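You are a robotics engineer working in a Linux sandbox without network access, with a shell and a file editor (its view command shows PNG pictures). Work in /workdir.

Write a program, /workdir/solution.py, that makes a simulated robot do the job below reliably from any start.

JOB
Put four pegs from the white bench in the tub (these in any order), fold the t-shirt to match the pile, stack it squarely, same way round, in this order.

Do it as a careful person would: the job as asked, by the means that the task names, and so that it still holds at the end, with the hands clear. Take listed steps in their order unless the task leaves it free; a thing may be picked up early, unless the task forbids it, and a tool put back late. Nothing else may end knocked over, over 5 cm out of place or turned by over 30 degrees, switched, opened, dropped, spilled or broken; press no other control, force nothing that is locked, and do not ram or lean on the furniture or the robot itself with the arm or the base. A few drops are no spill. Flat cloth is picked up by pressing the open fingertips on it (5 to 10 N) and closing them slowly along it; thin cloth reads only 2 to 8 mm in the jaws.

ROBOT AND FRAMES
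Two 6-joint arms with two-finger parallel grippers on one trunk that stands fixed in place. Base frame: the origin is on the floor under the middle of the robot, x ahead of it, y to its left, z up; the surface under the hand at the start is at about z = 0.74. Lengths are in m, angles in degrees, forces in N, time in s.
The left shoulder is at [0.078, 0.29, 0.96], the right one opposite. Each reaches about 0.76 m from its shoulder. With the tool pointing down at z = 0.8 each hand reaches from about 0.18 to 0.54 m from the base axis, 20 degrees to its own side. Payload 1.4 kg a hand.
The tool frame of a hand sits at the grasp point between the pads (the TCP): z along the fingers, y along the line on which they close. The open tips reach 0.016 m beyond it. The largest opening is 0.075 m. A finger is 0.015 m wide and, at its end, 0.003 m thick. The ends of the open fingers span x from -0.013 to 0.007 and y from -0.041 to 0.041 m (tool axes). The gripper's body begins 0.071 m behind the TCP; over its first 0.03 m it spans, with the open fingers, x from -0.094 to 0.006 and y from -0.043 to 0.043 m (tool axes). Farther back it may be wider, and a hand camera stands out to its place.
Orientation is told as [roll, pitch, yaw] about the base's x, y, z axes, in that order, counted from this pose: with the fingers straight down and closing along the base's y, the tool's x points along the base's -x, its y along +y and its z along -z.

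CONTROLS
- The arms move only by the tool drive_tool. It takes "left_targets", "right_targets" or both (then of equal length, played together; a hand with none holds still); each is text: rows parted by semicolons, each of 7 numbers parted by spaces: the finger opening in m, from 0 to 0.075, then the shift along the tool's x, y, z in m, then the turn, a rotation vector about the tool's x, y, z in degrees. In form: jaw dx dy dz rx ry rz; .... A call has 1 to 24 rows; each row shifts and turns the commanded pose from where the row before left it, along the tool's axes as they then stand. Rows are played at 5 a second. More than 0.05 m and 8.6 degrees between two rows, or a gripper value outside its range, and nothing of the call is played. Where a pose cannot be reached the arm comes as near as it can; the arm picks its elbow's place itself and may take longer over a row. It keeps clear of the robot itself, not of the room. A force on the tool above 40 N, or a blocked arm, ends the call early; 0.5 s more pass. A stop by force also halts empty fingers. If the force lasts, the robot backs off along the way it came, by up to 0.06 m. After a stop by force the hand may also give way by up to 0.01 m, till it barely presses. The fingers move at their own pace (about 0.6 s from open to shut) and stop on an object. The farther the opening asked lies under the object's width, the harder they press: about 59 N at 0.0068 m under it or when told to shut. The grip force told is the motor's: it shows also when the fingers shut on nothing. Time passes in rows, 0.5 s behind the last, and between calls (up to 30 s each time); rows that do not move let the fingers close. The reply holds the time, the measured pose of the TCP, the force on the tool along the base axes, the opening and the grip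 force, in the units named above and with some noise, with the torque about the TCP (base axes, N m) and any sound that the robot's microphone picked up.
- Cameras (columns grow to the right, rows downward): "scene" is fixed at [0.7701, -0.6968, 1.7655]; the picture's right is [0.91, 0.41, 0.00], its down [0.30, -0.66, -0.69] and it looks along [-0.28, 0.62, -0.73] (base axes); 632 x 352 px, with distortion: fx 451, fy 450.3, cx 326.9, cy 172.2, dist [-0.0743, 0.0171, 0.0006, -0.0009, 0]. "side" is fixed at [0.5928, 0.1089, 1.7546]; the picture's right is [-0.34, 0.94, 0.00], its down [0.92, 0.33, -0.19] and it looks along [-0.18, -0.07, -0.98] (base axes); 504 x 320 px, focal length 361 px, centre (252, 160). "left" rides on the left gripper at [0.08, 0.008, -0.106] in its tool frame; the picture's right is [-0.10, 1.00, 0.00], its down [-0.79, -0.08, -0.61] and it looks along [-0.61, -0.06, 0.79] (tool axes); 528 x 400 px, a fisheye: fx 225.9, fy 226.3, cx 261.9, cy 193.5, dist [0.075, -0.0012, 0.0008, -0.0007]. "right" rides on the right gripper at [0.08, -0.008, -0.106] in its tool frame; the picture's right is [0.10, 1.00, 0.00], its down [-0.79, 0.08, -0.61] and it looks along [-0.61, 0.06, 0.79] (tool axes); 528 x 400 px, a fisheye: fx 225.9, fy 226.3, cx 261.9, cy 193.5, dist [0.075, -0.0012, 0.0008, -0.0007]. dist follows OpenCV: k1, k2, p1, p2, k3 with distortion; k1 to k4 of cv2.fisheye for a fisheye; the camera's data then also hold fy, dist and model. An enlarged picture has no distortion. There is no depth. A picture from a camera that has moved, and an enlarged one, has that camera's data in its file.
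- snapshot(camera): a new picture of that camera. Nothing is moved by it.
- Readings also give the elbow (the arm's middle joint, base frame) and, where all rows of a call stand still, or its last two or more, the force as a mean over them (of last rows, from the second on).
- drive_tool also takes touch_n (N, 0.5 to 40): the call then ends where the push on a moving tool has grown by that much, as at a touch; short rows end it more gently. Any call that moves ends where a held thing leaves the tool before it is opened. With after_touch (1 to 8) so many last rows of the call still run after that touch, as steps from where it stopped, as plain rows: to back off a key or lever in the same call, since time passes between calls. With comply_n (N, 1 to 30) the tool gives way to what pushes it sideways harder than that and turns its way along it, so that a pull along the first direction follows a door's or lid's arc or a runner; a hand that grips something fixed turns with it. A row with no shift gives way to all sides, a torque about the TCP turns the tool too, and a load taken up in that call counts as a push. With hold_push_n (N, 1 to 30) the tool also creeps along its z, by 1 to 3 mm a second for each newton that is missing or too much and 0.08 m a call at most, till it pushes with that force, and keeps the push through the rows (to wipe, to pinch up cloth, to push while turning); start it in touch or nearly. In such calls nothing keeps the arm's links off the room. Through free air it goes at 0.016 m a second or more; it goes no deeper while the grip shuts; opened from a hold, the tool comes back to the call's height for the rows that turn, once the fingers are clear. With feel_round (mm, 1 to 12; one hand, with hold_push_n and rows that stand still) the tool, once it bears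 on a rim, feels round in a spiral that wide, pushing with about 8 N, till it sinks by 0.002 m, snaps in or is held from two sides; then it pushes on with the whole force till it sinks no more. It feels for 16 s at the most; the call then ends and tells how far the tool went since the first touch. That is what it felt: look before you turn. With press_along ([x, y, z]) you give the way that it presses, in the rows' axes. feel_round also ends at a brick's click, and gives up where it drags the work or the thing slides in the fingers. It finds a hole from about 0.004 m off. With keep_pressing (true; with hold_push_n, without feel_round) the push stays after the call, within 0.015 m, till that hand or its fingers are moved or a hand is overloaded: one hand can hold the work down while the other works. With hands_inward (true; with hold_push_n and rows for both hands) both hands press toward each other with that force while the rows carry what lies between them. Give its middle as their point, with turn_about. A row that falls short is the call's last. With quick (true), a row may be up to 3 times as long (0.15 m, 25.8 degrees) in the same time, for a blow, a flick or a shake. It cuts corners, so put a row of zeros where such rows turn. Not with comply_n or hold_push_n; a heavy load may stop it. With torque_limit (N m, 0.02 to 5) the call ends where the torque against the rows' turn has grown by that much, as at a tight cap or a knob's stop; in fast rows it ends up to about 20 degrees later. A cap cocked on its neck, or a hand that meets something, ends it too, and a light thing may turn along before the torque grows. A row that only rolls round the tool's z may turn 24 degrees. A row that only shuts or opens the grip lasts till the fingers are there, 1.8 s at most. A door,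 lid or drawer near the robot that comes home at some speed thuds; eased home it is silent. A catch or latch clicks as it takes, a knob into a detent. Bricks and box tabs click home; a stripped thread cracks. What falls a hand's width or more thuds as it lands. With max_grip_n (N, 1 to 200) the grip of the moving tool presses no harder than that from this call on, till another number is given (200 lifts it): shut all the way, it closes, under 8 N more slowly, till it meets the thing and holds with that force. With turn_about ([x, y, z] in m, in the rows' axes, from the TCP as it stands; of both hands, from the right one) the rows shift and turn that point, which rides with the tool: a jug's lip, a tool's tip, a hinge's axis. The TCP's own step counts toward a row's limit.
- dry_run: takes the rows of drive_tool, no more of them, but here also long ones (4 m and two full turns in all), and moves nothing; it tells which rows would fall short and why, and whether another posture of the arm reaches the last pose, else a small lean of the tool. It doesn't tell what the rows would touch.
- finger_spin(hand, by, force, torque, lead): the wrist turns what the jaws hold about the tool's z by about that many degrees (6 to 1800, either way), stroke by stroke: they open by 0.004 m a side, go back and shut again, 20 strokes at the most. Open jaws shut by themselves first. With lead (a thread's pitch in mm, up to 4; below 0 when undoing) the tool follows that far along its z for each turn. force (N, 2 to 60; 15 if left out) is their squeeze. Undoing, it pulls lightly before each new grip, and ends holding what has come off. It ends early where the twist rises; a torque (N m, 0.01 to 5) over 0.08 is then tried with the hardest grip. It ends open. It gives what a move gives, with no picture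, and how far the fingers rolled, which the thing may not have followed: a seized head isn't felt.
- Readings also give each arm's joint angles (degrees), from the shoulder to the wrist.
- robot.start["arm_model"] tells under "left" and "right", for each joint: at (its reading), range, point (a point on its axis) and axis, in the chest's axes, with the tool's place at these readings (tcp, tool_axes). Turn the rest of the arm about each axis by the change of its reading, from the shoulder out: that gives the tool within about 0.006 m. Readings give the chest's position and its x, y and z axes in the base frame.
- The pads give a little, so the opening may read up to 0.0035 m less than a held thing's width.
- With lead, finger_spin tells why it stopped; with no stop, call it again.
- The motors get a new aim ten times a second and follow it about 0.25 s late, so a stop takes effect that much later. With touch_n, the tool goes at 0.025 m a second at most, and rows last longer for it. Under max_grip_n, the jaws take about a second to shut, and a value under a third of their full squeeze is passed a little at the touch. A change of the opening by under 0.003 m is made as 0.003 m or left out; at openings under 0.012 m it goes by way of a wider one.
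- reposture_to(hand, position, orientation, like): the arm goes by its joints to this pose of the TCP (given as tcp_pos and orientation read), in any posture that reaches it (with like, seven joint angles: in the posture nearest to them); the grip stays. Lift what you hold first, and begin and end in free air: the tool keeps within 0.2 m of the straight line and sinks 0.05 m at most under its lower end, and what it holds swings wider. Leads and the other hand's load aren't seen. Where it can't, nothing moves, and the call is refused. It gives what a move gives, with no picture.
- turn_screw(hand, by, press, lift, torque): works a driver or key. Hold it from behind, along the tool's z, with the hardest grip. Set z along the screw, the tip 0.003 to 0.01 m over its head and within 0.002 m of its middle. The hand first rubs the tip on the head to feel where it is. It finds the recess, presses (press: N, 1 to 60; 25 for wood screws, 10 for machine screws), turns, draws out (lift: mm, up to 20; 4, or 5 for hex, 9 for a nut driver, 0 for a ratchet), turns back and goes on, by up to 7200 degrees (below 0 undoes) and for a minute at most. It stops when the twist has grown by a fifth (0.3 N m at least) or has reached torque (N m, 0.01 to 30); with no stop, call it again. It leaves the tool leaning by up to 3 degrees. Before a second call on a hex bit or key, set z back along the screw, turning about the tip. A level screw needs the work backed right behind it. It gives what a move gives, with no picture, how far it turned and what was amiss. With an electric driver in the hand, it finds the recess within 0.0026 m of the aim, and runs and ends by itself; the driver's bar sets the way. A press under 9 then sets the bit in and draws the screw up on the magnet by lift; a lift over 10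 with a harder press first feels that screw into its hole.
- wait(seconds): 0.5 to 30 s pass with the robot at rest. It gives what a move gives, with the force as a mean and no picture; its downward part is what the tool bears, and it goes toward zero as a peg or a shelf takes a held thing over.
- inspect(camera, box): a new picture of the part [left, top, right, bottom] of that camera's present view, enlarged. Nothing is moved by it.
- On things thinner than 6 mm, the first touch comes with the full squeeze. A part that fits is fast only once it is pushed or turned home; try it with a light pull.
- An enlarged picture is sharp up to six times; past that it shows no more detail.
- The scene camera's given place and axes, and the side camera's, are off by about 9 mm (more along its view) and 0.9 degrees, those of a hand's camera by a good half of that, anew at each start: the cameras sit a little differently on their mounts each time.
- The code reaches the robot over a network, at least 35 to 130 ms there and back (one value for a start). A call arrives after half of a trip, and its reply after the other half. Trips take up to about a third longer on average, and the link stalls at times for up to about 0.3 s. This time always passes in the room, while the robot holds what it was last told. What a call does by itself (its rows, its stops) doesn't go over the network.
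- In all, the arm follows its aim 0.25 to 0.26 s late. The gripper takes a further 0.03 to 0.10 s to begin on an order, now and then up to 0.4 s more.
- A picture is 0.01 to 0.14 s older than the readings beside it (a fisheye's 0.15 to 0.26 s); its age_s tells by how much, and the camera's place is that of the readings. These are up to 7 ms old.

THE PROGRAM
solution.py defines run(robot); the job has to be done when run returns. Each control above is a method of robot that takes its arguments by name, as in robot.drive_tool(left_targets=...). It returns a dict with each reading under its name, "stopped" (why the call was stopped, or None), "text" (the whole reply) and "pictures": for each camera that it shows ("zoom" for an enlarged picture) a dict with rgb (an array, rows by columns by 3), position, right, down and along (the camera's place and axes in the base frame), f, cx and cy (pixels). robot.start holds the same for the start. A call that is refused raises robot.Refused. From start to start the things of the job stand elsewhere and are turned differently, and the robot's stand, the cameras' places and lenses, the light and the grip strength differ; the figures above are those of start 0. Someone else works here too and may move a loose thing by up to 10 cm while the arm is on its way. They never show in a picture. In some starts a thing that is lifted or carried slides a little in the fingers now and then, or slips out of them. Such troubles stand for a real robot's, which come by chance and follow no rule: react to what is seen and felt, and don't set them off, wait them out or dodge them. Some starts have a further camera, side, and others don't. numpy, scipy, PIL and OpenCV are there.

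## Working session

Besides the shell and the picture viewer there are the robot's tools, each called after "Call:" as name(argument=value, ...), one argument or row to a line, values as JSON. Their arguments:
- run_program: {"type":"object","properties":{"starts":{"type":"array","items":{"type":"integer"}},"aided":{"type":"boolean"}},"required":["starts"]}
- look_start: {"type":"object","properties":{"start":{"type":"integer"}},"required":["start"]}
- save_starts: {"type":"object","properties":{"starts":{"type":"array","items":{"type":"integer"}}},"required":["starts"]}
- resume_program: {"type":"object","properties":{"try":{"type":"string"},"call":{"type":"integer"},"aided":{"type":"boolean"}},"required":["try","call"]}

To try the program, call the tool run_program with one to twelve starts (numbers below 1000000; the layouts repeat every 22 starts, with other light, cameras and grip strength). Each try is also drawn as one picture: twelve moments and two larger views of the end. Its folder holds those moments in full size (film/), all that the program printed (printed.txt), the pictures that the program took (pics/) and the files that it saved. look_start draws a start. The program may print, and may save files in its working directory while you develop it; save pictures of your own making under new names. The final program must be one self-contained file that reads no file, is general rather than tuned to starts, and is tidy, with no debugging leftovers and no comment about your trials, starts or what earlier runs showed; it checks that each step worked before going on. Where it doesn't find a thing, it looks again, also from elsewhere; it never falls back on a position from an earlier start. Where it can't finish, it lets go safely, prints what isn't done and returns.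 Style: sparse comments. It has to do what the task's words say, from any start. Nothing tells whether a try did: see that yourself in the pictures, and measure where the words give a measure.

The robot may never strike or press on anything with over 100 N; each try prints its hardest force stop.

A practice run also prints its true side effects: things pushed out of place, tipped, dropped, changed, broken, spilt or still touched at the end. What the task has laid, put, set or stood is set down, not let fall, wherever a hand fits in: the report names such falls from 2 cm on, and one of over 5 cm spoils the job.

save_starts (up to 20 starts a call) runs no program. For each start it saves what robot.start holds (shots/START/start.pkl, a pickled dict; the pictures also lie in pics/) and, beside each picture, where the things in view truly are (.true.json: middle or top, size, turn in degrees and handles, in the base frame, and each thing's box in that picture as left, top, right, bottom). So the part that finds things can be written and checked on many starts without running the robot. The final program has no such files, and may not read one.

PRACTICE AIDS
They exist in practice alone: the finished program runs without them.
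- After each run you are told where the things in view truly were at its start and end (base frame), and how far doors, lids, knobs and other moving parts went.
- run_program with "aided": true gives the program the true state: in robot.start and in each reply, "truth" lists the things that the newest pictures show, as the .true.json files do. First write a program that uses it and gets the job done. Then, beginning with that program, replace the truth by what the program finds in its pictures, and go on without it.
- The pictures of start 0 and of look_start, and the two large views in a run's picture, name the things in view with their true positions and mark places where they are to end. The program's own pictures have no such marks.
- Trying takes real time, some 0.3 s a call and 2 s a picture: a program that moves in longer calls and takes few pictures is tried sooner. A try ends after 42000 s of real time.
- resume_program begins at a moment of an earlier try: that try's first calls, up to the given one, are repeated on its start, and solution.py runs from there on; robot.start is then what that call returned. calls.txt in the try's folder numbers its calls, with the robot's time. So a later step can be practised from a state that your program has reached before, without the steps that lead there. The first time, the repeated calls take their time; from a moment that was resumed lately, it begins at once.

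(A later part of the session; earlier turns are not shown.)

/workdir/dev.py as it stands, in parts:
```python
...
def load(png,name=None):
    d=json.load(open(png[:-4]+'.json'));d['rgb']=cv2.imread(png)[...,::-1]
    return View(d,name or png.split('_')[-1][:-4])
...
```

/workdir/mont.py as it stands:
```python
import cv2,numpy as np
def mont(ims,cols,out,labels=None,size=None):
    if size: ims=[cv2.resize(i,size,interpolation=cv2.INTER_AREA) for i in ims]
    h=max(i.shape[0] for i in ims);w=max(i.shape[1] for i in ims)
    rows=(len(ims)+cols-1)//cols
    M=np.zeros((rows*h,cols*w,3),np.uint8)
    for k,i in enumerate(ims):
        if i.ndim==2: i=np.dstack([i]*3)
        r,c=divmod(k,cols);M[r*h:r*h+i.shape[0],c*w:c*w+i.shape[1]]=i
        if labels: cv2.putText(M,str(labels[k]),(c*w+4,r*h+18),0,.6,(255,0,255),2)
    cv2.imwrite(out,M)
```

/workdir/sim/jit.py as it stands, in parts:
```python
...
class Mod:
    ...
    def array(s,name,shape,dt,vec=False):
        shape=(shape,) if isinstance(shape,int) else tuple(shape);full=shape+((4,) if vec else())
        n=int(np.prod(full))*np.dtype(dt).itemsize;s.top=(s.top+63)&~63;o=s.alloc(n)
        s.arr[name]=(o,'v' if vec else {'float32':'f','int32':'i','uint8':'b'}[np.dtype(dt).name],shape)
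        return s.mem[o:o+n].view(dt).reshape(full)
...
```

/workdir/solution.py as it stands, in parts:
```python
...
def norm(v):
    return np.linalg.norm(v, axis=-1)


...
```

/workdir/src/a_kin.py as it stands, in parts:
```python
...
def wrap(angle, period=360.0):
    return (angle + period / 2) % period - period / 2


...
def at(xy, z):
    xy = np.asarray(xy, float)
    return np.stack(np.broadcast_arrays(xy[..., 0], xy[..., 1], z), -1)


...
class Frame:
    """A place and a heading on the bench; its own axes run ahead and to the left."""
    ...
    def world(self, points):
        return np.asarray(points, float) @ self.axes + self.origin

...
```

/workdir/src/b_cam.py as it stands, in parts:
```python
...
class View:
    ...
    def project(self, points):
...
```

View /workdir/runs/042_start412/film.png

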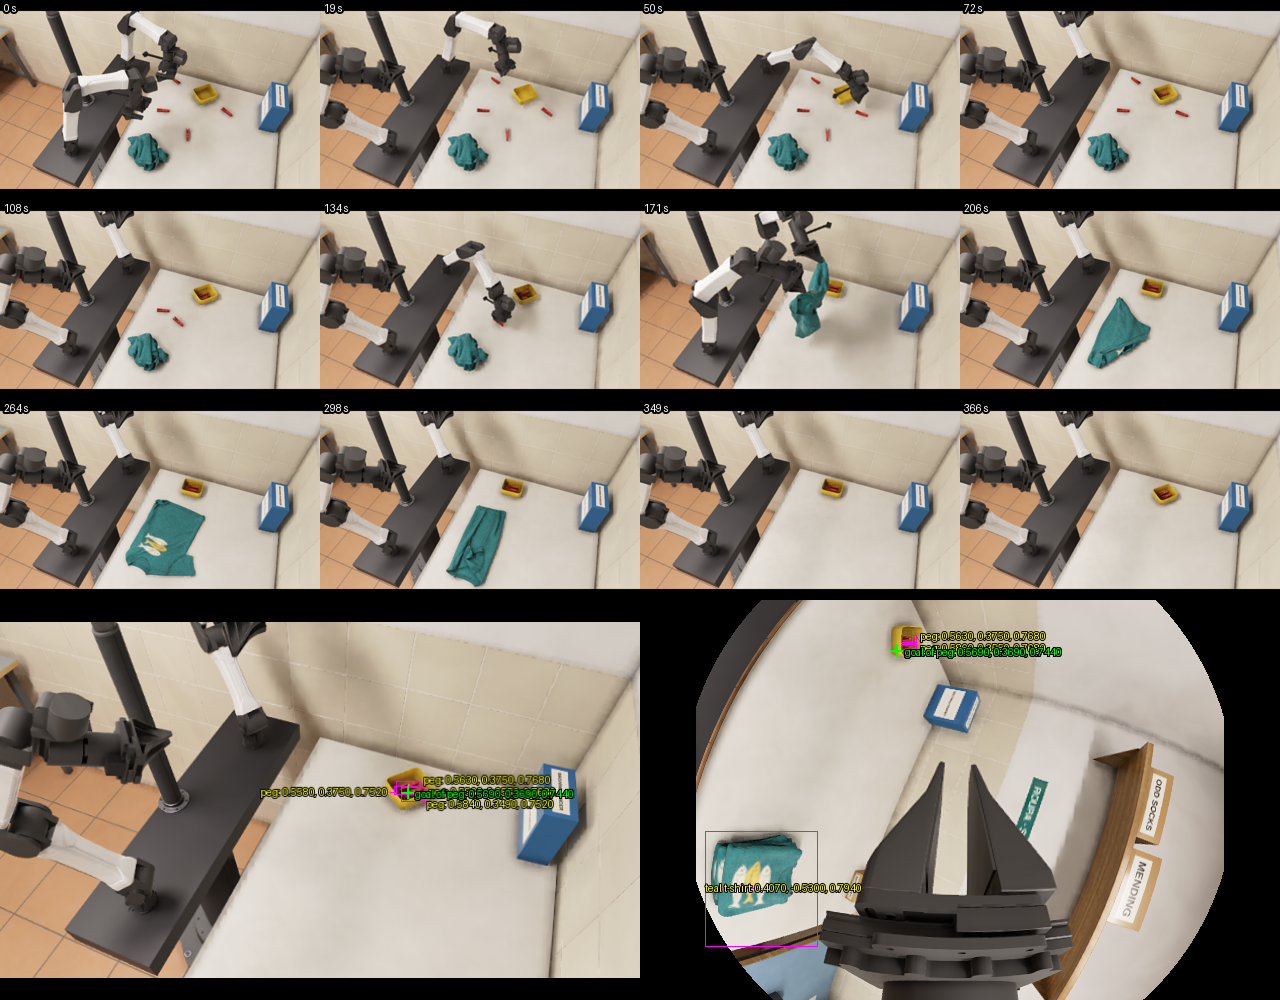

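```bash
cd /workdir; export OPENBLAS_NUM_THREADS=1; cat runs/042_start412/pics/233_right.json; echo; cat dev.py | head -40; grep -n "class Sight" -A45 solution.py | head -90; grep -n "def from_above" -A22 solution.py; sed -n 1928,1982p solution.py
```

```text
{"position": [0.3868, -0.5574, 1.2149], "right": [-0.8792, 0.2631, -0.3973], "down": [0.0907, 0.911, 0.4025], "along": [0.4678, 0.3178, -0.8248], "f": 225.9, "cx": 261.9, "cy": 193.5, "fy": 226.3, "dist": [0.075, -0.0012, 0.0008, -0.0007], "model": "fisheye", "age_s": 0.177}
import glob,pickle,json,sys,os
for _f in sorted(glob.glob('/workdir/src/[a-y]_*.py')): exec(compile(open(_f).read(),_f,'exec'))
from mont import mont
np.set_printoptions(precision=4,suppress=True,linewidth=170)
def start(s): return pickle.load(open(f'/workdir/shots/{s}/start.pkl','rb'))
def truth(s):
    T={}
    for f in glob.glob(f'/workdir/shots/{s}/pics/*.true.json'):
        for t in json.load(open(f))['things']:
            t.pop('box',None); T[json.dumps(t)]=t
    return list(T.values())
def load(png,name=None):
    d=json.load(open(png[:-4]+'.json'));d['rgb']=cv2.imread(png)[...,::-1]
    return View(d,name or png.split('_')[-1][:-4])
def ortho(v,x0=-.1,x1=1.1,y0=-1,y1=.7,res=.004,z=.74):
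    X,Y=np.meshgrid(np.arange(x1,x0,-res),np.arange(y1,y0,-res),indexing='ij')
    p=v.project(np.dstack([X,Y,X*0+z])).astype(np.float32)
    return cv2.remap(v.rgb,p[...,0],p[...,1],cv2.INTER_LINEAR)[...,::-1].copy()
741:class Sight(View):
742-    """A picture together with the arms' posture, sorted into colours."""
743-
744-    def __init__(self, picture, name, body):
745-        super().__init__(picture, name)
746-        self.joints, self.jaws = {h: body.joints(h) for h in HANDS}, {h: body.width(h) for h in HANDS}
747-        pos, axes = body.reading(name) if name in HANDS else (np.zeros(3), np.eye(3))
748-        self.mount = axes.T @ (self.pos - pos), axes.T @ self.axes
749-        self.seat = name, name in HANDS and abs(self.joints[name] - PARK).max() < 4
750-        self.masks = {}
751-        patch = self.project(at(Grid((0.3, -0.65), (0.8, 0.4), 0.02).xy, BENCH))
752-        patch = self.rgb[tuple(patch[self.inside(patch)].astype(int).T[::-1])]
753-        patch = patch if len(patch) > 20 else self.rgb[::8, ::8].reshape(-1, 3)
754-        white = np.median(patch[patch.min(1) >= np.percentile(patch.min(1), 80)], 0)
755-        self.colour = np.moveaxis(self.rgb / np.float32(np.maximum(white, 1)), -1, 0)
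756-        self.masks["clear"] = self.unhidden(body)
757-
758-    def unhidden(self, body):
759-        """Where neither an arm, the trunk nor a shelf over the bench is in the way."""
760-        clear = np.ones(self.rgb.shape[:2], np.float32)
761-        ring = way(np.arange(0, 360, 30))
762-        edge = outline_of(corners_of(TRUNK_HALF - 0.02)).points
763-        shapes = [np.vstack([at(edge, z) for z in TRUNK_HEIGHTS])]
764-        for hand in HANDS:
765-            balls = body.arm[hand].balls(self.joints[hand], self.jaws[hand])
766-            if hand == self.name:
767-                pos, axes = body.reading(hand)
768-                finger = np.array([[-0.004, 0.022], [0.005, 0.022], [0.034, -0.05], [0.022, -0.1], [-0.004, -0.15]])
769-                finger = finger + [self.jaws[hand] / 2, 0]
770-                for part in (finger, finger * [-1, 1], np.vstack([finger[2:], finger[:1:-1] * [-1, 1]])):
771-                    shapes.append(pos + 0.006 * axes[:, 0] + outline_of(part).points @ axes[:, 1:].T)
772-                balls = balls[:9]
773-            for ball in balls:
774-                ray = unit(ball[:3] - self.pos)
775-                across = unit(np.cross(ray, [0.6, 0.8, 0.01]))
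776-                shapes.append(ball[:3] + (ball[3] + 0.015) * ring @ [across, np.cross(ray, across)])
777-        brown = morph((self.mask("floor") + self.mask("yellow") > 0) & (self.name not in HANDS), cv2.MORPH_CLOSE, 2)
778-        for ring in cv2.findContours(brown.astype(np.uint8), cv2.RETR_EXTERNAL, cv2.CHAIN_APPROX_SIMPLE)[0]:
779-            spots = np.float32(self.ground(ring[:, 0]))
780-            if spots[:, 0].min() > 0.4 and cv2.contourArea(spots) > 0.05 and not self.inside(ring, 1).all():
781-                cv2.fillPoly(clear, [ring], 0)
782-                cv2.fillPoly(self.mask("yellow"), [ring], 0)
783-        for pixels in map(self.project, shapes):
784-            pixels = pixels[pixels[:, 0] > -9e3]
785-            if len(pixels) > 2:
786-                cv2.fillConvexPoly(clear, cv2.convexHull(np.int32(pixels)), 0)
1912:    def from_above(self, xy, rim, top):
1913-        """The right hand's view from above a place, the cloth whose rim is that high, and the prints on its top."""
1914-        sight, grid = self.bench.look_down("right", at(xy, top)), Grid(xy - 0.3, xy + 0.3, 0.002)
1915-        blobs = grid.blobs(morph(footprint([sight], "garment", grid, [rim]) > 0.5, cv2.MORPH_OPEN, 2), 0.015)
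1916-        if not blobs:
1917-            raise Failure("there is no cloth where it was seen before")
1918-        cloth = min(blobs, key=lambda blob: norm(grid.xy[blob].mean(0) - xy))
1919-        prints = [Frame(sight.ground(sight.project(at(mark.frame.origin, MARK_HEIGHT["print"])), top),
1920-                        mark.frame.yaw - 90)
1921-                  for mark in sight.marks(["print"])]
1922-        hull = filled(cloth, convex=True)
1923-        for mark in prints:
1924-            cloth |= hull & grid.within(mark, (0.07, 0.11))
1925-        return sight, Shape(grid, hull), grid.outline(filled(morph(cloth, cv2.MORPH_CLOSE, 10))).points, prints
1926-
1927-    def size_up(self):
1928-        """Measures the pile and the packet, and whether the packet is neat, face up and of the pile's size."""
1929-        bench = self.bench
1930-        _, shape, outline, _ = self.from_above(bench.pile.origin, PILE_TOP - 0.011, PILE_TOP)
1931-        box = squared(shape, bench.pile.yaw)
1932-        if abs(box.half - PILE_HALF).max() < 0.015 and box.excess < 0.015:
1933-            bench.pile, self.bare_pile = box.frame, (box.frame, box.frame.local(outline))
1934-        else:
        """Measures the pile and the packet, and whether the packet is neat, face up and of the pile's size."""
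        bench = self.bench
        _, shape, outline, _ = self.from_above(bench.pile.origin, PILE_TOP - 0.011, PILE_TOP)
        box = squared(shape, bench.pile.yaw)
        if abs(box.half - PILE_HALF).max() < 0.015 and box.excess < 0.015:
            bench.pile, self.bare_pile = box.frame, (box.frame, box.frame.local(outline))
        else:
            self.bare_pile = bench.pile, corners_of(PILE_HALF - 0.008)
        guess = squared(Shape(bench.grid, bench.shirt), 90).frame
        _, shape, _, prints = self.from_above(guess.origin, BENCH + 0.008, BENCH + PACKET_HEIGHT)
        box = squared(shape, guess.yaw)
        due = Frame(box.frame.world([PRINT_PLACE, 0]), box.frame.yaw)
        mark = next((mark for mark in prints if beyond(mark.origin, due, 0.06) < 0), None)
        self.emblem, self.neat = None, False
        if mark:
            # A collar that lies turned back opens out on the way, and the packet is then longer by this much.
            extra = max(box.frame.local(mark.origin)[0] - PRINT_PLACE + PILE_HALF[0] - box.half[0], 0)
            self.packet, self.half = Frame(box.frame.world([extra / 2, 0]), box.frame.yaw), box.half + [extra / 2, 0]
            self.emblem = Frame(self.packet.local(mark.origin), np.clip(wrap(mark.yaw - box.frame.yaw, 180), -5, 2))
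            fold = box.frame.world(corners_of(box.half)[[2, 1]])
            self.corners = self.packet.local([shape.corner_near(corner) for corner in fold])
            flaws = [*abs(self.half - PACKET_HALF) / 0.01, box.excess / 0.016,
                     (1 - box.fill) / 0.08, abs(self.emblem.origin[1]) / 0.03]
            self.neat = max(flaws) < 1 + 0.08 * self.refolds

    def locate(self):
        """Finds the packet by its print; tells how far cloth overhangs the pile, and whether the top is smooth."""
        bench = self.bench
        share = np.interp(norm(self.packet.origin - bench.pile.origin), [0.1, 0.22], [1, 0])
        floor = BENCH + share * (PILE_TOP - BENCH)
        middle = (bench.pile if share == 1 else self.packet).origin
        sight, _, outline, prints = self.from_above(middle, floor, floor + PACKET_HEIGHT)
        if not prints:
            return np.inf, False
        mark = min(prints, key=lambda mark: norm(self.packet.local(mark.origin) - self.emblem.origin))
        mark = Frame(mark.origin, self.packet.yaw + wrap(mark.yaw - self.emblem.yaw - self.packet.yaw, 180))
        self.packet = Frame(mark.world(-self.emblem.origin), mark.yaw)
        if share == 1:
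            self.overlay(extents(outline))
        return beyond(outline, bench.pile, PILE_HALF).max(), roughness(sight, mark, floor + PACKET_HEIGHT) < 0.072

    def overlay(self, seen):
        """Shifts the pile until it lies within the cloth seen, and the packet until the two together make that up."""
        pile, rim = self.bare_pile
        self.bench.pile = nudged(pile, 0.006, 1.8,
                                 lambda frame: np.maximum(extents(frame.world(rim)) - seen - 0.002, 0) / 0.002)
        under, core = extents(self.bench.pile.world(rim)), corners_of(self.half - 0.02)
        self.packet = nudged(self.packet, 0.003, 2,
                             lambda frame: (np.maximum(under, extents(frame.world(core)) + 0.02) - seen) / 0.012)

    def grip(self, corner, least):
        """A spot inside a corner of the fold, and how far inside, where the finger will not bear on the pile's edge."""
        for inset in TOW_INSETS[min(least + self.misses, 3):]:
            spot = corner - inset * unit(np.sign(corner))
            if abs(beyond(self.packet.world(spot), self.bench.pile, PILE_HALF)) > 0.026:
```

```bash
cd /workdir; cat > tmp/ov.py <<'EOF'
import json,glob,numpy as np
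for s in range(412,424):
    d=f'runs/042_start{s}'
    o=[]
    for f in sorted(glob.glob(d+'/pics/*_right.json')):
        j=json.load(open(f))
        if j['along'][2]<-.93: o.append((f.split('/')[-1][:3],np.round(j['position'],2).tolist()))
    print(s,o)
EOF
python3 - < tmp/ov.py; for s in $(seq 412 423); do echo $s; cat runs/042_start$s/printed.txt; grep -v -E "s (drive_tool|snapshot)$" runs/042_start$s/calls.txt | cut -c1-160 | head; done
```

```text
412 []
413 []
414 []
415 []
416 []
417 []
418 [('032', [0.3, -0.07, 1.07])]
419 []
420 []
421 []
422 []
423 []
412
The job is done.
413
The job is done.
51 61.6 s wait
414
The job is done.
63 85.5 s wait
77 105.0 s wait
90 124.8 s wait
124 163.9 s wait
126 165.1 s wait
415
The job is done.
69 84.1 s wait
416
The job is done.
51 64.0 s wait
65 82.2 s wait
79 100.6 s wait
104 136.1 s wait
417
The job is done.
51 67.0 s wait
77 104.9 s wait
79 106.2 s wait
93 127.1 s wait
263 452.6 s reposture_to
264 453.5 s reposture_to
418
The job is done.
53 65.4 s wait
85 114.8 s wait
110 151.8 s wait
419
The job is done.
63 80.9 s wait
77 100.1 s wait
420
The job is done.
421
Not done: the pile was not found; the t-shirt is not neatly folded; the t-shirt does not lie squarely on the pile. Last trouble: none.
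167 186.4 s wait
422
The job is done.
76 103.5 s wait
89 123.9 s wait
103 143.3 s wait
423
The job is done.
64 80.1 s wait
```

```bash
cd /workdir; export OPENBLAS_NUM_THREADS=1; grep -n "def look_down" -A22 solution.py; cat > tmp/ov.py <<'EOF'
import json,glob,numpy as np
for s in range(412,424):
    d=f'runs/042_start{s}'
    F=sorted(glob.glob(d+'/pics/*_right.json'));J=[json.load(open(f)) for f in F]
    park=np.array(J[-1]['position'])
    o=[(f.split('/')[-1][:3],np.round(j['position'],2).tolist()) for f,j in zip(F,J) if np.linalg.norm(j['position']-park)>.03]
    print(s,park,o[-9:])
EOF
python3 - < tmp/ov.py
```

```text
1022:    def look_down(self, hand, point):
1023-        """A picture by one hand from as straight above a point as the arm allows."""
1024-        Move(self.body).swing({hand: self.eyes.lookout(hand, point), OTHER[hand]: PARK}, {hand: 0.015}).pause(7).play()
1025-        return self.eyes.look(hand)
1026-
1027-    def search(self):
1028-        """Looks over the bench from other places too."""
1029-        self.body.park()
1030-        self.sights = self.eyes.overview()
1031-        for hand in HANDS:
1032-            for x, y in ((0.3, 0.05), (0.6, 0.1), (0.55, 0.36), (0.32, 0.36)):
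1033-                with contextlib.suppress(Failure):
1034-                    self.sights.append(self.look_closer(hand, np.array([x, y if hand == "left" else -1.5 * y])))
1035-        self.find_things()
1036-
1037-    def near(self, y):
1038-        """The x at which the bench begins."""
1039-        return (self.edge.axes[0] @ self.edge.origin - self.edge.axes[0, 1] * np.asarray(y)) / self.edge.axes[0, 0]
1040-
1041-    def find_edge(self):
1042-        floor, white = (footprint(self.sights, colour, self.grid, [BENCH]) > 0.5 for colour in ("floor", "white"))
1043-        points = self.grid.xy[1:-4][floor[:-5] & ~floor[1:-4] & morph(white, cv2.MORPH_OPEN, 5)[5:]]
1044-        points = points[(points[:, 1] > -0.65) & (points[:, 1] < 0.4) & (points[:, 0] < 0.6)]
412 [ 0.0338 -0.164   1.3615] [('022', [0.19, -0.02, 1.14]), ('025', [0.13, -0.01, 0.95]), ('027', [0.27, 0.11, 0.94]), ('030', [0.19, -0.21, 1.05]), ('032', [0.44, -0.22, 1.07]), ('035', [0.4, -0.13, 1.0]), ('221', [0.38, -0.55, 1.2]), ('223', [0.38, 0.05, 1.17]), ('233', [0.39, -0.56, 1.21])]
413 [ 0.0362 -0.1651  1.3615] [('022', [0.25, 0.06, 1.08]), ('024', [0.21, 0.01, 0.95]), ('027', [0.23, -0.24, 1.04]), ('029', [0.39, 0.02, 0.95]), ('032', [0.33, -0.16, 0.99]), ('034', [0.42, -0.15, 1.09]), ('199', [0.49, -0.53, 1.17]), ('201', [0.38, 0.05, 1.18]), ('212', [0.49, -0.52, 1.18])]
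414 [ 0.0372 -0.1653  1.359 ] [('135', [0.39, -0.21, 1.11]), ('137', [0.36, -0.44, 1.11]), ('140', [0.22, -0.45, 1.12]), ('265', [0.39, -0.5, 1.2]), ('267', [0.38, 0.04, 1.17]), ('359', [0.39, -0.5, 1.2]), ('361', [0.38, 0.04, 1.17]), ('370', [0.39, -0.51, 1.22]), ('379', [0.39, -0.51, 1.22])]
415 [ 0.0338 -0.1644  1.3596] [('029', [0.42, -0.22, 0.97]), ('031', [0.48, -0.06, 1.07]), ('034', [0.27, -0.21, 1.1]), ('230', [0.42, -0.47, 1.18]), ('232', [0.36, 0.05, 1.16]), ('295', [0.42, -0.47, 1.18]), ('297', [0.37, 0.06, 1.16]), ('306', [0.42, -0.48, 1.2]), ('315', [0.42, -0.48, 1.2])]
416 [ 0.0385 -0.1636  1.3628] [('022', [0.26, 0.12, 1.0]), ('025', [0.25, -0.11, 1.1]), ('027', [0.13, -0.01, 0.95]), ('029', [0.3, -0.04, 1.03]), ('032', [0.36, -0.09, 1.0]), ('035', [0.48, -0.08, 1.12]), ('274', [0.45, -0.44, 1.19]), ('276', [0.39, 0.05, 1.16]), ('286', [0.45, -0.44, 1.2])]
417 [ 0.0326 -0.1632  1.3613] [('027', [0.19, -0.21, 1.06]), ('030', [0.3, 0.0, 0.9]), ('032', [0.33, -0.16, 0.99]), ('035', [0.44, 0.06, 1.1]), ('281', [0.42, -0.43, 1.23]), ('283', [0.39, 0.06, 1.16]), ('382', [0.42, -0.43, 1.23]), ('384', [0.38, 0.06, 1.16]), ('393', [0.42, -0.47, 1.26])]
418 [ 0.0325 -0.1653  1.3643] [('283', [0.39, -0.55, 1.19]), ('292', [0.39, -0.55, 1.19]), ('301', [0.39, -0.55, 1.19]), ('310', [0.39, -0.55, 1.19]), ('319', [0.4, -0.55, 1.19]), ('400', [0.39, -0.55, 1.18]), ('402', [0.39, 0.03, 1.15]), ('412', [0.4, -0.55, 1.19]), ('421', [0.39, -0.55, 1.19])]
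419 [ 0.0324 -0.1608  1.3622] [('025', [0.27, 0.03, 0.91]), ('027', [0.47, -0.06, 0.91]), ('030', [0.23, -0.23, 0.97]), ('032', [0.37, -0.01, 0.98]), ('035', [0.48, -0.08, 1.13]), ('304', [0.41, -0.5, 1.23]), ('306', [0.37, 0.04, 1.16]), ('315', [0.4, -0.47, 1.2]), ('324', [0.4, -0.47, 1.2])]
420 [ 0.031  -0.1639  1.3588] [('025', [0.43, 0.11, 0.97]), ('027', [0.23, -0.04, 0.98]), ('029', [0.47, -0.07, 0.91]), ('032', [0.26, -0.3, 1.06]), ('034', [0.49, -0.06, 1.01]), ('284', [0.42, -0.49, 1.16]), ('286', [0.39, 0.06, 1.16]), ('295', [0.43, -0.5, 1.17]), ('304', [0.43, -0.5, 1.17])]
421 [ 0.0307 -0.1622  1.3615] [('134', [0.38, -0.21, 1.11]), ('136', [0.35, -0.45, 1.1]), ('138', [0.22, -0.45, 1.12]), ('155', [0.21, -0.15, 1.12]), ('157', [0.38, -0.21, 1.11]), ('160', [0.36, -0.45, 1.1]), ('162', [0.23, -0.45, 1.12]), ('164', [0.58, -0.1, 0.87]), ('230', [0.5, 0.07, 0.87])]
422 [ 0.0325 -0.1651  1.3611] [('035', [0.35, 0.02, 1.08]), ('088', [0.6, -0.18, 0.86]), ('090', [0.6, -0.18, 0.86]), ('259', [0.46, -0.49, 1.19]), ('261', [0.38, 0.03, 1.16]), ('370', [0.41, -0.55, 1.16]), ('372', [0.38, 0.04, 1.17]), ('381', [0.42, -0.55, 1.18]), ('390', [0.42, -0.55, 1.18])]
423 [ 0.0323 -0.1659  1.3594] [('029', [0.23, -0.23, 0.99]), ('032', [0.27, -0.26, 0.98]), ('034', [0.41, -0.22, 1.15]), ('046', [0.61, -0.26, 0.86]), ('242', [0.45, -0.56, 1.15]), ('244', [0.4, 0.03, 1.16]), ('345', [0.45, -0.56, 1.15]), ('347', [0.4, 0.03, 1.16]), ('356', [0.45, -0.56, 1.17])]
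```

```bash
cd /workdir; export OPENBLAS_NUM_THREADS=1; cat > tmp/fin.py <<'EOF'
exec(open('/workdir/dev.py').read())
R=.001;ims=[];L=[]
def top(v,f,z,h=.2):
    X,Y=np.meshgrid(np.arange(h,-h,-R),np.arange(h,-h,-R),indexing='ij');P=f.world(np.dstack([X,Y]))
    return cv2.remap(v.rgb,v.project(at(P,z)).astype(np.float32),None,cv2.INTER_CUBIC),P
def cloth(im):
    c=cv2.GaussianBlur(im,(0,0),1).astype(float);w=np.median(c[c.min(2)>np.percentile(c.min(2),80)],0);c=c/w
    m=((c[...,0]<.62*c[...,1])&(c[...,1]>.12)).astype(np.uint8);m=cv2.morphologyEx(m,cv2.MORPH_OPEN,np.ones((5,5)))
    m=cv2.morphologyEx(m,cv2.MORPH_CLOSE,np.ones((25,25)))
    return max(cv2.findContours(m,cv2.RETR_EXTERNAL,cv2.CHAIN_APPROX_NONE)[0],key=cv2.contourArea)
def nice(im):
    im=cv2.GaussianBlur(im.astype(np.float32),(0,0),.7);im=im+1.0*(im-cv2.GaussianBlur(im,(0,0),7));n=len(im)//2;g=np.median(im[n-90:n+90,n-90:n+90,1])
    return np.clip(im*165/g,0,255).astype(np.uint8)[...,::-1].copy()
for d in DIRS:
    F=sorted(glob.glob(d+'/pics/*_right.json'));J=[json.load(open(f)) for f in F];park=np.array(J[-1]['position'])
    o=[(f,j) for f,j in zip(F,J) if np.linalg.norm(j['position']-park)>.03 and j['position'][2]>1.14 and int(f.split('/')[-1][:3])>100]
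    k=max(i for i,(f,j) in enumerate(o) if j['position'][1]>-.2)
    a,b=load(o[k-1][0][:-4]+'png'),load(o[-1][0][:-4]+'png')
    f=Frame(np.array(o[k-1][1]['position'][:2])+[.06,0],0)
    im,P=top(a,f,.775,.3);c=cloth(im)[:,0];pts=P[c[:,1],c[:,0]]
    (cx,cy),(w,h),ang=cv2.minAreaRect(np.float32(pts*1000));f=Frame((cx/1000,cy/1000),wrap(ang,90))
    ia,P=top(a,f,.775);ca=cloth(ia);ib,_=top(b,f,.783);cb=cloth(ib)
    ea,eb=[np.r_[c[:,0].min(0),c[:,0].max(0)] for c in (ca,cb)]
    print(d[-3:],f.origin,round(f.yaw),'size',ea[2:]-ea[:2],'overhang L,far,R,near mm',(eb-ea)*[-1,-1,1,1])
    ia,ib=nice(ia),nice(ib);cv2.polylines(ib,[ca],True,(255,0,0))
    ims+=[ia[30:-30,40:-40],ib[30:-30,40:-40]];L+=[d[-3:]+' before',d[-3:]+' after']
mont(ims[:12],4,'/workdir/v/a.png',L[:12]);
if ims[12:]: mont(ims[12:],4,'/workdir/v/b.png',L[12:])
EOF
(echo "DIRS=['runs/042_start%d'%s for s in range(412,424) if s!=421]"; cat tmp/fin.py) | python3 -
```

```text
412 [ 0.4183 -0.5341] 10 size [212 236] overhang L,far,R,near mm [ 8 22 27  7]
413 [ 0.4758 -0.5874] 11 size [217 238] overhang L,far,R,near mm [ 6 11 14  6]
414 [ 0.4129 -0.4781] 15 size [208 231] overhang L,far,R,near mm [ 3 21 12 -1]
415 [ 0.5019 -0.5109] 6 size [206 234] overhang L,far,R,near mm [21 11 12 -4]
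416 [ 0.5229 -0.4705] 18 size [204 230] overhang L,far,R,near mm [16 15  9 -1]
417 [ 0.4612 -0.4119] 20 size [205 231] overhang L,far,R,near mm [12  8  2  3]
418 [ 0.4584 -0.5787] -19 size [194 220] overhang L,far,R,near mm [17 14 14 -1]
419 [ 0.4815 -0.5112] 11 size [208 234] overhang L,far,R,near mm [17 22 16 -2]
420 [ 0.5269 -0.47  ] 18 size [206 234] overhang L,far,R,near mm [-2 16 29 11]
422 [ 0.5127 -0.5398] 2 size [201 228] overhang L,far,R,near mm [-2 13 17  0]
423 [ 0.3963 -0.5925] 17 size [204 226] overhang L,far,R,near mm [ 8 23 -1 -3]
```

View /workdir/v/a.png

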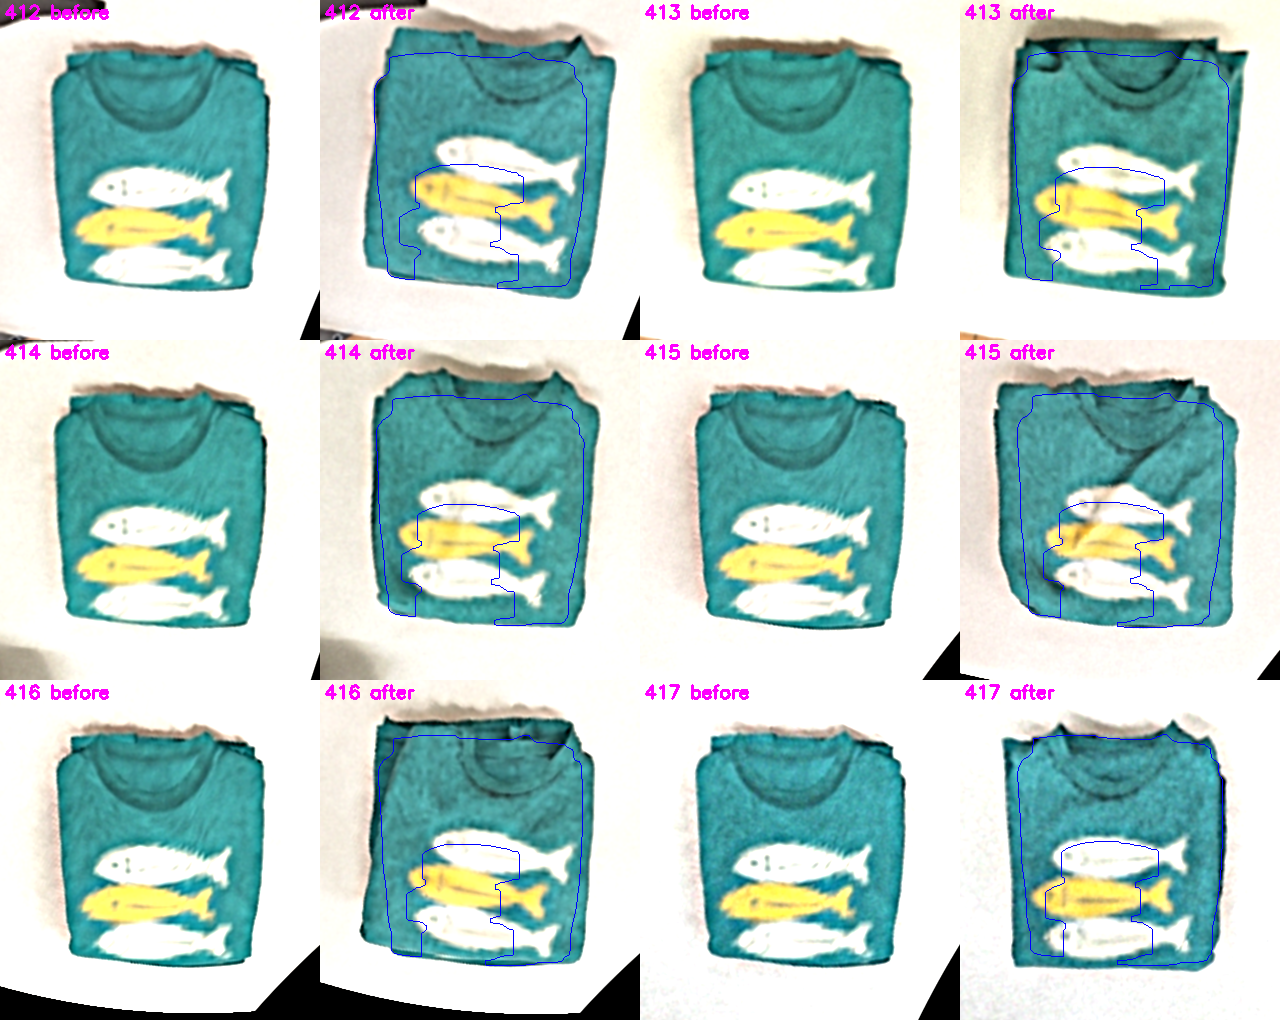

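View /workdir/v/b.png

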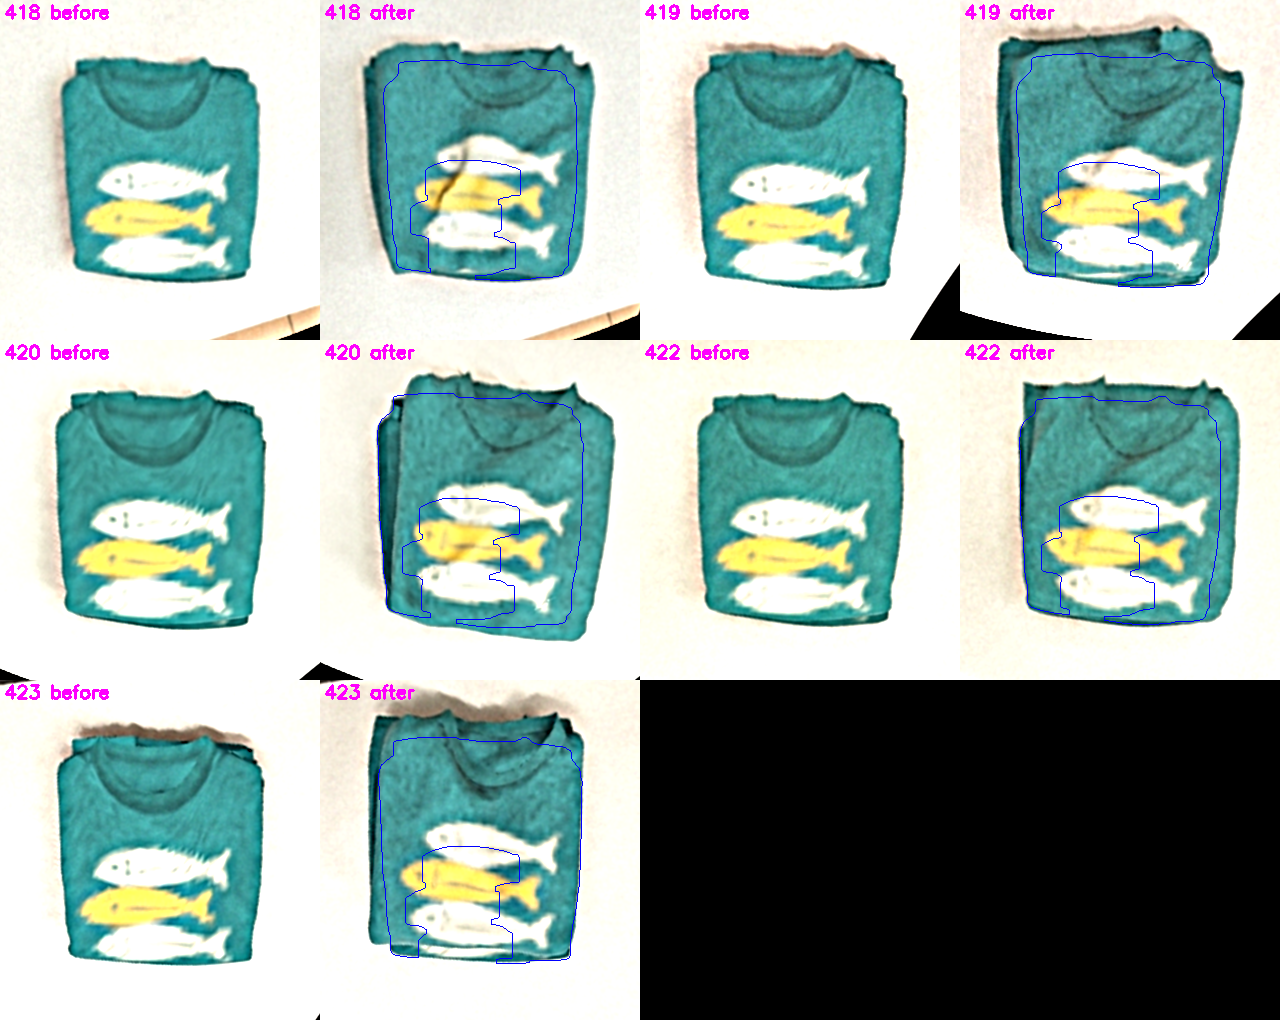

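```bash
cd /workdir; cp -r src old/src_042; cat src/i_shirt.py
```

```text
# ---------------------------------------------------------------- spreading and folding

HANG = np.array([0.47, 1.23])
WIDEST = 0.54
WIPE = 0.03
HEM_SWIVEL = -8.0
# Where a side fold is held: so far along the hem from its corner, and along the shoulder from the neck.
CREASE_GRIPS = np.array([0.047, 0.065])
# With one side folded in: how far the other hem corner, neck point and sleeve tip lie from the crease, and the leeway.
FROM_CREASE = np.array([[0.268, 0.151, 0.353], [0.026, 0.023, 0.032]])
FOLDED_WIDTH = 0.203
# The fold takes up some cloth, so the shoulders are laid this far short of their mirror image.
HALF_FOLD_SHORT = 0.033


class Shirt:
    """Takes the shirt from loose, through one side and both sides folded in, to a packet."""

    def __init__(self, bench):
        self.bench, self.body = bench, bench.body
        self.stage, self.heaped, self.held = "loose", True, None
        self.grips, self.prints = CREASE_GRIPS, [0]
        self.misses = self.creases = 0
        self.dice = np.random.default_rng(0)

    def work(self):
        """One step, chosen by how the shirt lies after the last one."""
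        shape, stage = Shape(self.bench.grid, self.bench.shirt), self.stage
        self.stage, self.heaped = "loose", bool(shape.area < 0.045)
        self.prints.append(self.print_area())
        try:
            if stage == "one side" and (found := self.one_side_in(shape)):
                self.fold_far_side(shape, *found)
            elif stage == "strip" and (found := self.strip(shape)):
                self.fold_in_half(shape, found)
            else:
                self.spread(shape)
            self.misses = 0
        except Miss:
            self.misses = (self.misses + 1) % 5
            self.stage = stage if self.misses < 3 else "loose"
            self.prints.pop()
            raise

    def lane(self, creased):
        """The y on which the shirt is laid out, between the pile and the tub."""
        return np.clip(self.bench.pile.world(corners_of(PILE_HALF))[:, 1].max() + 0.3, -0.04 * creased, 0.05)

    def print_area(self):
        grid = Grid((0.2, -0.4), (0.85, 0.4), 0.005)
        white, ochre = (footprint(self.bench.sights, colour, grid, [BENCH + 0.008]) for colour in ("white", "ochre"))
        inner = self.bench.grid.sample(morph(self.bench.shirt, cv2.MORPH_ERODE, 5), grid.xy) > 0.5
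        return ((white + ochre > 0.5) & inner).sum() * grid.step ** 2

    def just_held(self, pair):
        return self.held is not None and norm(pair[:, None] - self.held).min(1).max() < 0.075

    def inset(self):
        """How far inside the edge the cloth is pinched; deeper after each miss, and on a heap."""
        return INSET + 0.008 * min(self.misses + self.heaped, 2)

    def choices(self, shape):
        """Kinds of hold with the pinches for the left and the right hand, the most telling first."""
        inset, patient = self.inset(), self.misses < 3
        for side in shape.sides():
            if side.sense < 0 and not self.just_held(side.hem[:1]) and self.creases < 6 and patient:
                pair = [point_on(line, grip) for line, grip in zip(side[1:], self.grips)]
                yield "crease", [Pinch(a - inset * unit(a - b), heading(a - b)) for a, b in (pair, pair[::-1])]
        pairs = [("hem", pair) for pair in shape.hems() if not self.just_held(pair) and patient]
        laid_by_hem = self.held is not None and 0.26 < norm(self.held[0] - self.held[1]) < 0.38
        if not pairs and laid_by_hem and shape.shoulders_away():
            corner = shape.corner_near(self.held[1])
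            for inward, reach in ((0, 0.675), (0.02, 0.665), (0.04, 0.655), (0.06, 0.635)):
                hem = min(shape.points, key=lambda point: norm(point - corner - [0, inward]))
                shoulder = min(shape.points[norm(shape.points - self.body.arm["right"].base) < reach],
                               key=lambda point: norm(Frame(corner, HEM_SWIVEL).local(point) - [0.44, 0.07]))
                yield "side", [shape.pinch(hem, inset), shape.pinch(shoulder, inset)]
        pairs += [("sleeves", pair) for _, pair in sorted(shape.sleeves(), key=lambda sleeve: sleeve[0])
                  if not self.just_held(pair) and patient and not self.heaped]
        doubt = 0.03 * (1 + self.misses)
        edges = sorted(shape.edges(),
                       key=lambda edge: 0.25 * self.just_held(edge[1]) - self.dice.normal(edge[0], doubt))
        for kind, pair in pairs + [("any", pair) for _, pair in edges[:12]]:
            for order in sorted((1, -1), key=lambda order: abs(swivel(pair[::order]))):
                yield kind, [shape.pinch(corner, inset) for corner in pair[::order]]

    def spread(self, shape):
        """Takes the shirt at two places, lets it hang from them and lays it out.

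        Held on the line of a side fold, that side hangs down double and lands folded over the shirt."""
        for kind, pinches in self.choices(shape):
            points, outward = (np.array(column) for column in zip(*pinches))
            if abs(swivel(points)) > 125 or not self.bench.is_free(np.vstack([points, points + INSET * way(outward)])):
                continue
            span = min(norm(points[0] - points[1]) + 0.004, WIDEST)
            place = np.array([HANG[0], self.lane(kind == "crease")])
            height, taut = (1.17, max(span, 0.415)) if kind == "crease" else (HANG[1], span)
            course = [at(points, BENCH + 0.1), abreast((points.mean(0) + place) / 2, 1.02, span, swivel(points) / 2),
                      abreast(place, height, taut)]
            hold = Hold(self.body, pinches, course, inset=self.inset())
            log("choice", kind, points.tolist(), hold.plan and hold.plan.cost)  #DEV
            if hold.plan:
                draw(points, kind, self.bench)  #DEV
                hold.pinch([TWO_LAYERS if kind == "crease" and self.misses < 2 else ONE_LAYER, ONE_LAYER])
                self.held, self.creases = None, (self.creases + 1) * (kind == "crease")
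                hold.lift().take(hold.plan, 0, speed=0.25).take(hold.plan, 1, 2, speed=0.4).play()
                span = self.stretch(hold, place, height, taut)
                held("hang")  #DEV
                self.stage = "one side" if kind == "crease" else "loose"
                return self.lay_out(hold, span, place[1], kind == "crease")
        return self.fetch(shape)

    def fetch(self, shape):
        """Brings a shirt that both hands cannot reach at once to the middle of the bench."""
        for hand in sorted(HANDS, key=lambda h: norm(shape.cells.mean(0) - self.body.arm[h].base)):
            goal = np.array([0.45, -0.1 * SIGN[hand]])
            for point in sorted(shape.points[::5], key=lambda point: norm(point - goal) + self.dice.normal(0, 0.02)):
                pinch = shape.pinch(point, self.inset())
                course = leaving([at([pinch.point], BENCH + 0.2), at([goal], BENCH + 0.15), at([goal], BENCH + 0.03)])
                if self.bench.is_free([point]) and (hold := Hold(self.body, [pinch], course, [hand], inset=0.042)).plan:
                    draw([pinch.point, goal], "fetch", self.bench)  #DEV
                    hold.pinch()
                    self.held = None
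                    return hold.release(hold.lift().take(hold.plan, 0, -3, speed=0.3), hold.plan)
        raise Failure("the shirt is out of reach")

    def stretch(self, hold, place, height, span):
        """Parts the hands until they lag behind, which shows that the cloth is taut; tells that span."""
        while True:
            reached = norm(np.subtract(*hold.tips()))
            log("stretch", span, reached)  #DEV
            if span - reached > 0.016 or span >= WIDEST or not hold.gripping():
                return reached - 0.3 * max(span - reached, 0)
            span += np.interp(span - reached, [0.004, 0.012], [0.06, 0.03])
            Move(self.body).take(hold.onward([abreast(place, height, span)]), 0).play()

    def lay_out(self, hold, span, lane, creased):
        """Lets the shirt hang still at arm's length, and lays it down while drawing back."""
        height, slope, turned = 1.15, (0.25, 0.18), 0
        if span < 0.42 and not creased:
            height, slope, turned = (1.22, (0.11, 0.035), HEM_SWIVEL) if span < 0.36 else (1.26, (0.09, 0.04), 0)
        farthest = outstretched(self.body, abreast([0, lane], 0, span, turned)[:, 1], height)
        frame = Frame((0, lane), turned)
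        frame = Frame((frame.local(farthest)[:, 0].min() / frame.axes[0, 0], lane), turned)
        nearest = max(self.bench.near(lane + np.array([-0.23, 0.23])).max() + 0.04, 0.325 if creased else 0.305)
        end = (nearest - span / 2 * frame.axes[0, 1] - frame.origin[0]) / frame.axes[0, 0]
        profile = (0, height), (-slope[0], height - slope[1]), (end + 0.06, BENCH + 0.07), (end, BENCH + 0.02)
        course = [abreast(frame.world([x, 0]), z, span, turned) for x, z in profile]
        plan = hold.onward(leaving(course, WIPE * creased * unit(course[-1] - course[-1][::-1])[:, :2]))
        self.held = course[-1][:, :2]
        move = Move(self.body).take(plan, 0, speed=0.45).pause(3)
        hold.release(move.take(plan, 1, 2, speed=0.4).take(plan, 3, speed=0.2), plan)

    def one_side_in(self, shape):
        """A frame along the crease, and the open side, if the shirt lies face down with the other side neatly in."""
        side = next((side for side in shape.sides() if side.sense < 0), None)
        if not side:
            return None
        marks = np.array([side.hem[0], side.shoulder[0], side.shoulder[-1]])
        frame = Frame(marks[0], heading(marks[0] - marks[1]) + 13)
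        edge = frame.local(shape.points)
        edge = edge[(edge[:, 1] > 0.18) & (abs(edge[:, 0] + 0.215) < 0.17)]
        if len(edge) < 20 or abs(frame.yaw - 90) > 30:
            return None
        slope, offset = np.polyfit(*edge.T, 1)
        frame = Frame(frame.world([0, offset]), frame.yaw + heading([1, slope]))
        (along, across), marks = frame.local(shape.cells).T, frame.local(marks)
        off, band = -marks[:, 1] - FROM_CREASE[0], along[abs(across + 0.045) < 0.02]
        self.grips = np.clip(self.grips + np.clip(off[:2], -0.015, 0.015) * [0.3, -0.4],
                             CREASE_GRIPS - 0.01, CREASE_GRIPS + 0.01)
        square = abs([band.max(), band.min()] - marks[:2, 0]).max() < 0.027 and np.ptp(band) > 0.435
        face_down = self.prints[-1] < min(0.0006, self.prints[-2] / 2)
        log("one side", off, [band.max(), band.min()] - marks[:2, 0], np.ptp(band), self.prints[-2:])  #DEV
        return (frame, side) if face_down and square and (abs(off) < FROM_CREASE[1]).all() else None

    def fold_far_side(self, shape, frame, side):
        pinches = [shape.pinch(shape.corner_near(place), self.inset()) for place in (side.hem[0], side.shoulder[-1])]
        grips = frame.local([pinch.point for pinch in pinches])
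        crease = np.maximum(-FOLDED_WIDTH, frame.local([side.hem[0], side.shoulder[0]])[:, 1] + [0.052, -0.06])
        ends = np.c_[grips[:, 0], 2 * crease - grips[:, 1] - [0.01, 0.04]]
        first, last = at(frame.world(grips), BENCH + 0.005), at(frame.world(ends), BENCH + np.array([0.022, 0.028]))
        draw(frame.world([[0, 0], [-.46, 0], [-.46, crease[1]], [0, crease[0]]]))  #DEV
        self.fold("strip", self.folds(pinches, arc(first, last, 0.35 * norm(last - first)), LEVEL, self.inset()))

    def folds(self, pinches, course, firm, inset):
        """The holds by which the hands, one way round or the other, can follow the course of a fold."""
        draw([pinch.point for pinch in pinches], "fold", self.bench)  #DEV
        course = np.array(leaving(course, WIPE * unit((course[-1] - course[0])[:, :2])))
        holds = [Hold(self.body, pinches[::order], course[:, ::order], firm=firm, inset=inset)
                 for order in (1, -1) if abs(swivel(course[0, ::order])) < 125]
        return [hold for hold in holds if hold.plan]

    def fold(self, stage, holds):
        hold = easiest(holds)
        hold.pinch()
        self.stage = stage
        hold.release(hold.lift().take(hold.plan, 0, -3, speed=0.24), hold.plan)

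    def strip(self, shape):
        box = squared(shape, 90)
        log("strip", box.frame.origin, box.frame.yaw, box.half, box.excess, box.fill)  #DEV
        return box if (abs(box.half - [0.222, PILE_HALF[1]]) < [0.03, 0.028]).all() and box.excess < 0.04 else None

    def fold_in_half(self, shape, strip):
        """Lays the shoulders over onto the hem."""
        frame, inset = strip.frame, INSET + 0.008
        along, across = frame.local(shape.cells).T
        edges = np.percentile(across[abs(along + strip.half[0] - 0.05) < 0.015], [99, 1])
        for margin, splay, firm in ((0.02, 25, SQUARE), (0.035, 25, SQUARE), (0.02, 0, LEVEL), (0.035, 0, LEVEL)):
            sides = edges + [-margin, margin]
            shoulders = np.array([shape.edge_on(Frame(frame.world([0, side]), frame.yaw + 180)) for side in sides])
            points = shoulders + inset * frame.axes[0]
            ends = np.c_[-HALF_FOLD_SHORT - frame.local(points)[:, 0], 1.06 * sides - 0.06 * sides.mean()]
            pinches = [Pinch(point, frame.yaw + 180 + turned) for point, turned in zip(points, (-splay, splay))]
            draw(frame.world(corners_of(strip.half)))  #DEV
            course = arc(at(points, BENCH + 0.005), at(frame.world(ends), BENCH + 0.032), [0.125] * 2)
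            if holds := self.folds(pinches, course, firm, inset):
                break
        self.fold("packet", holds)
```

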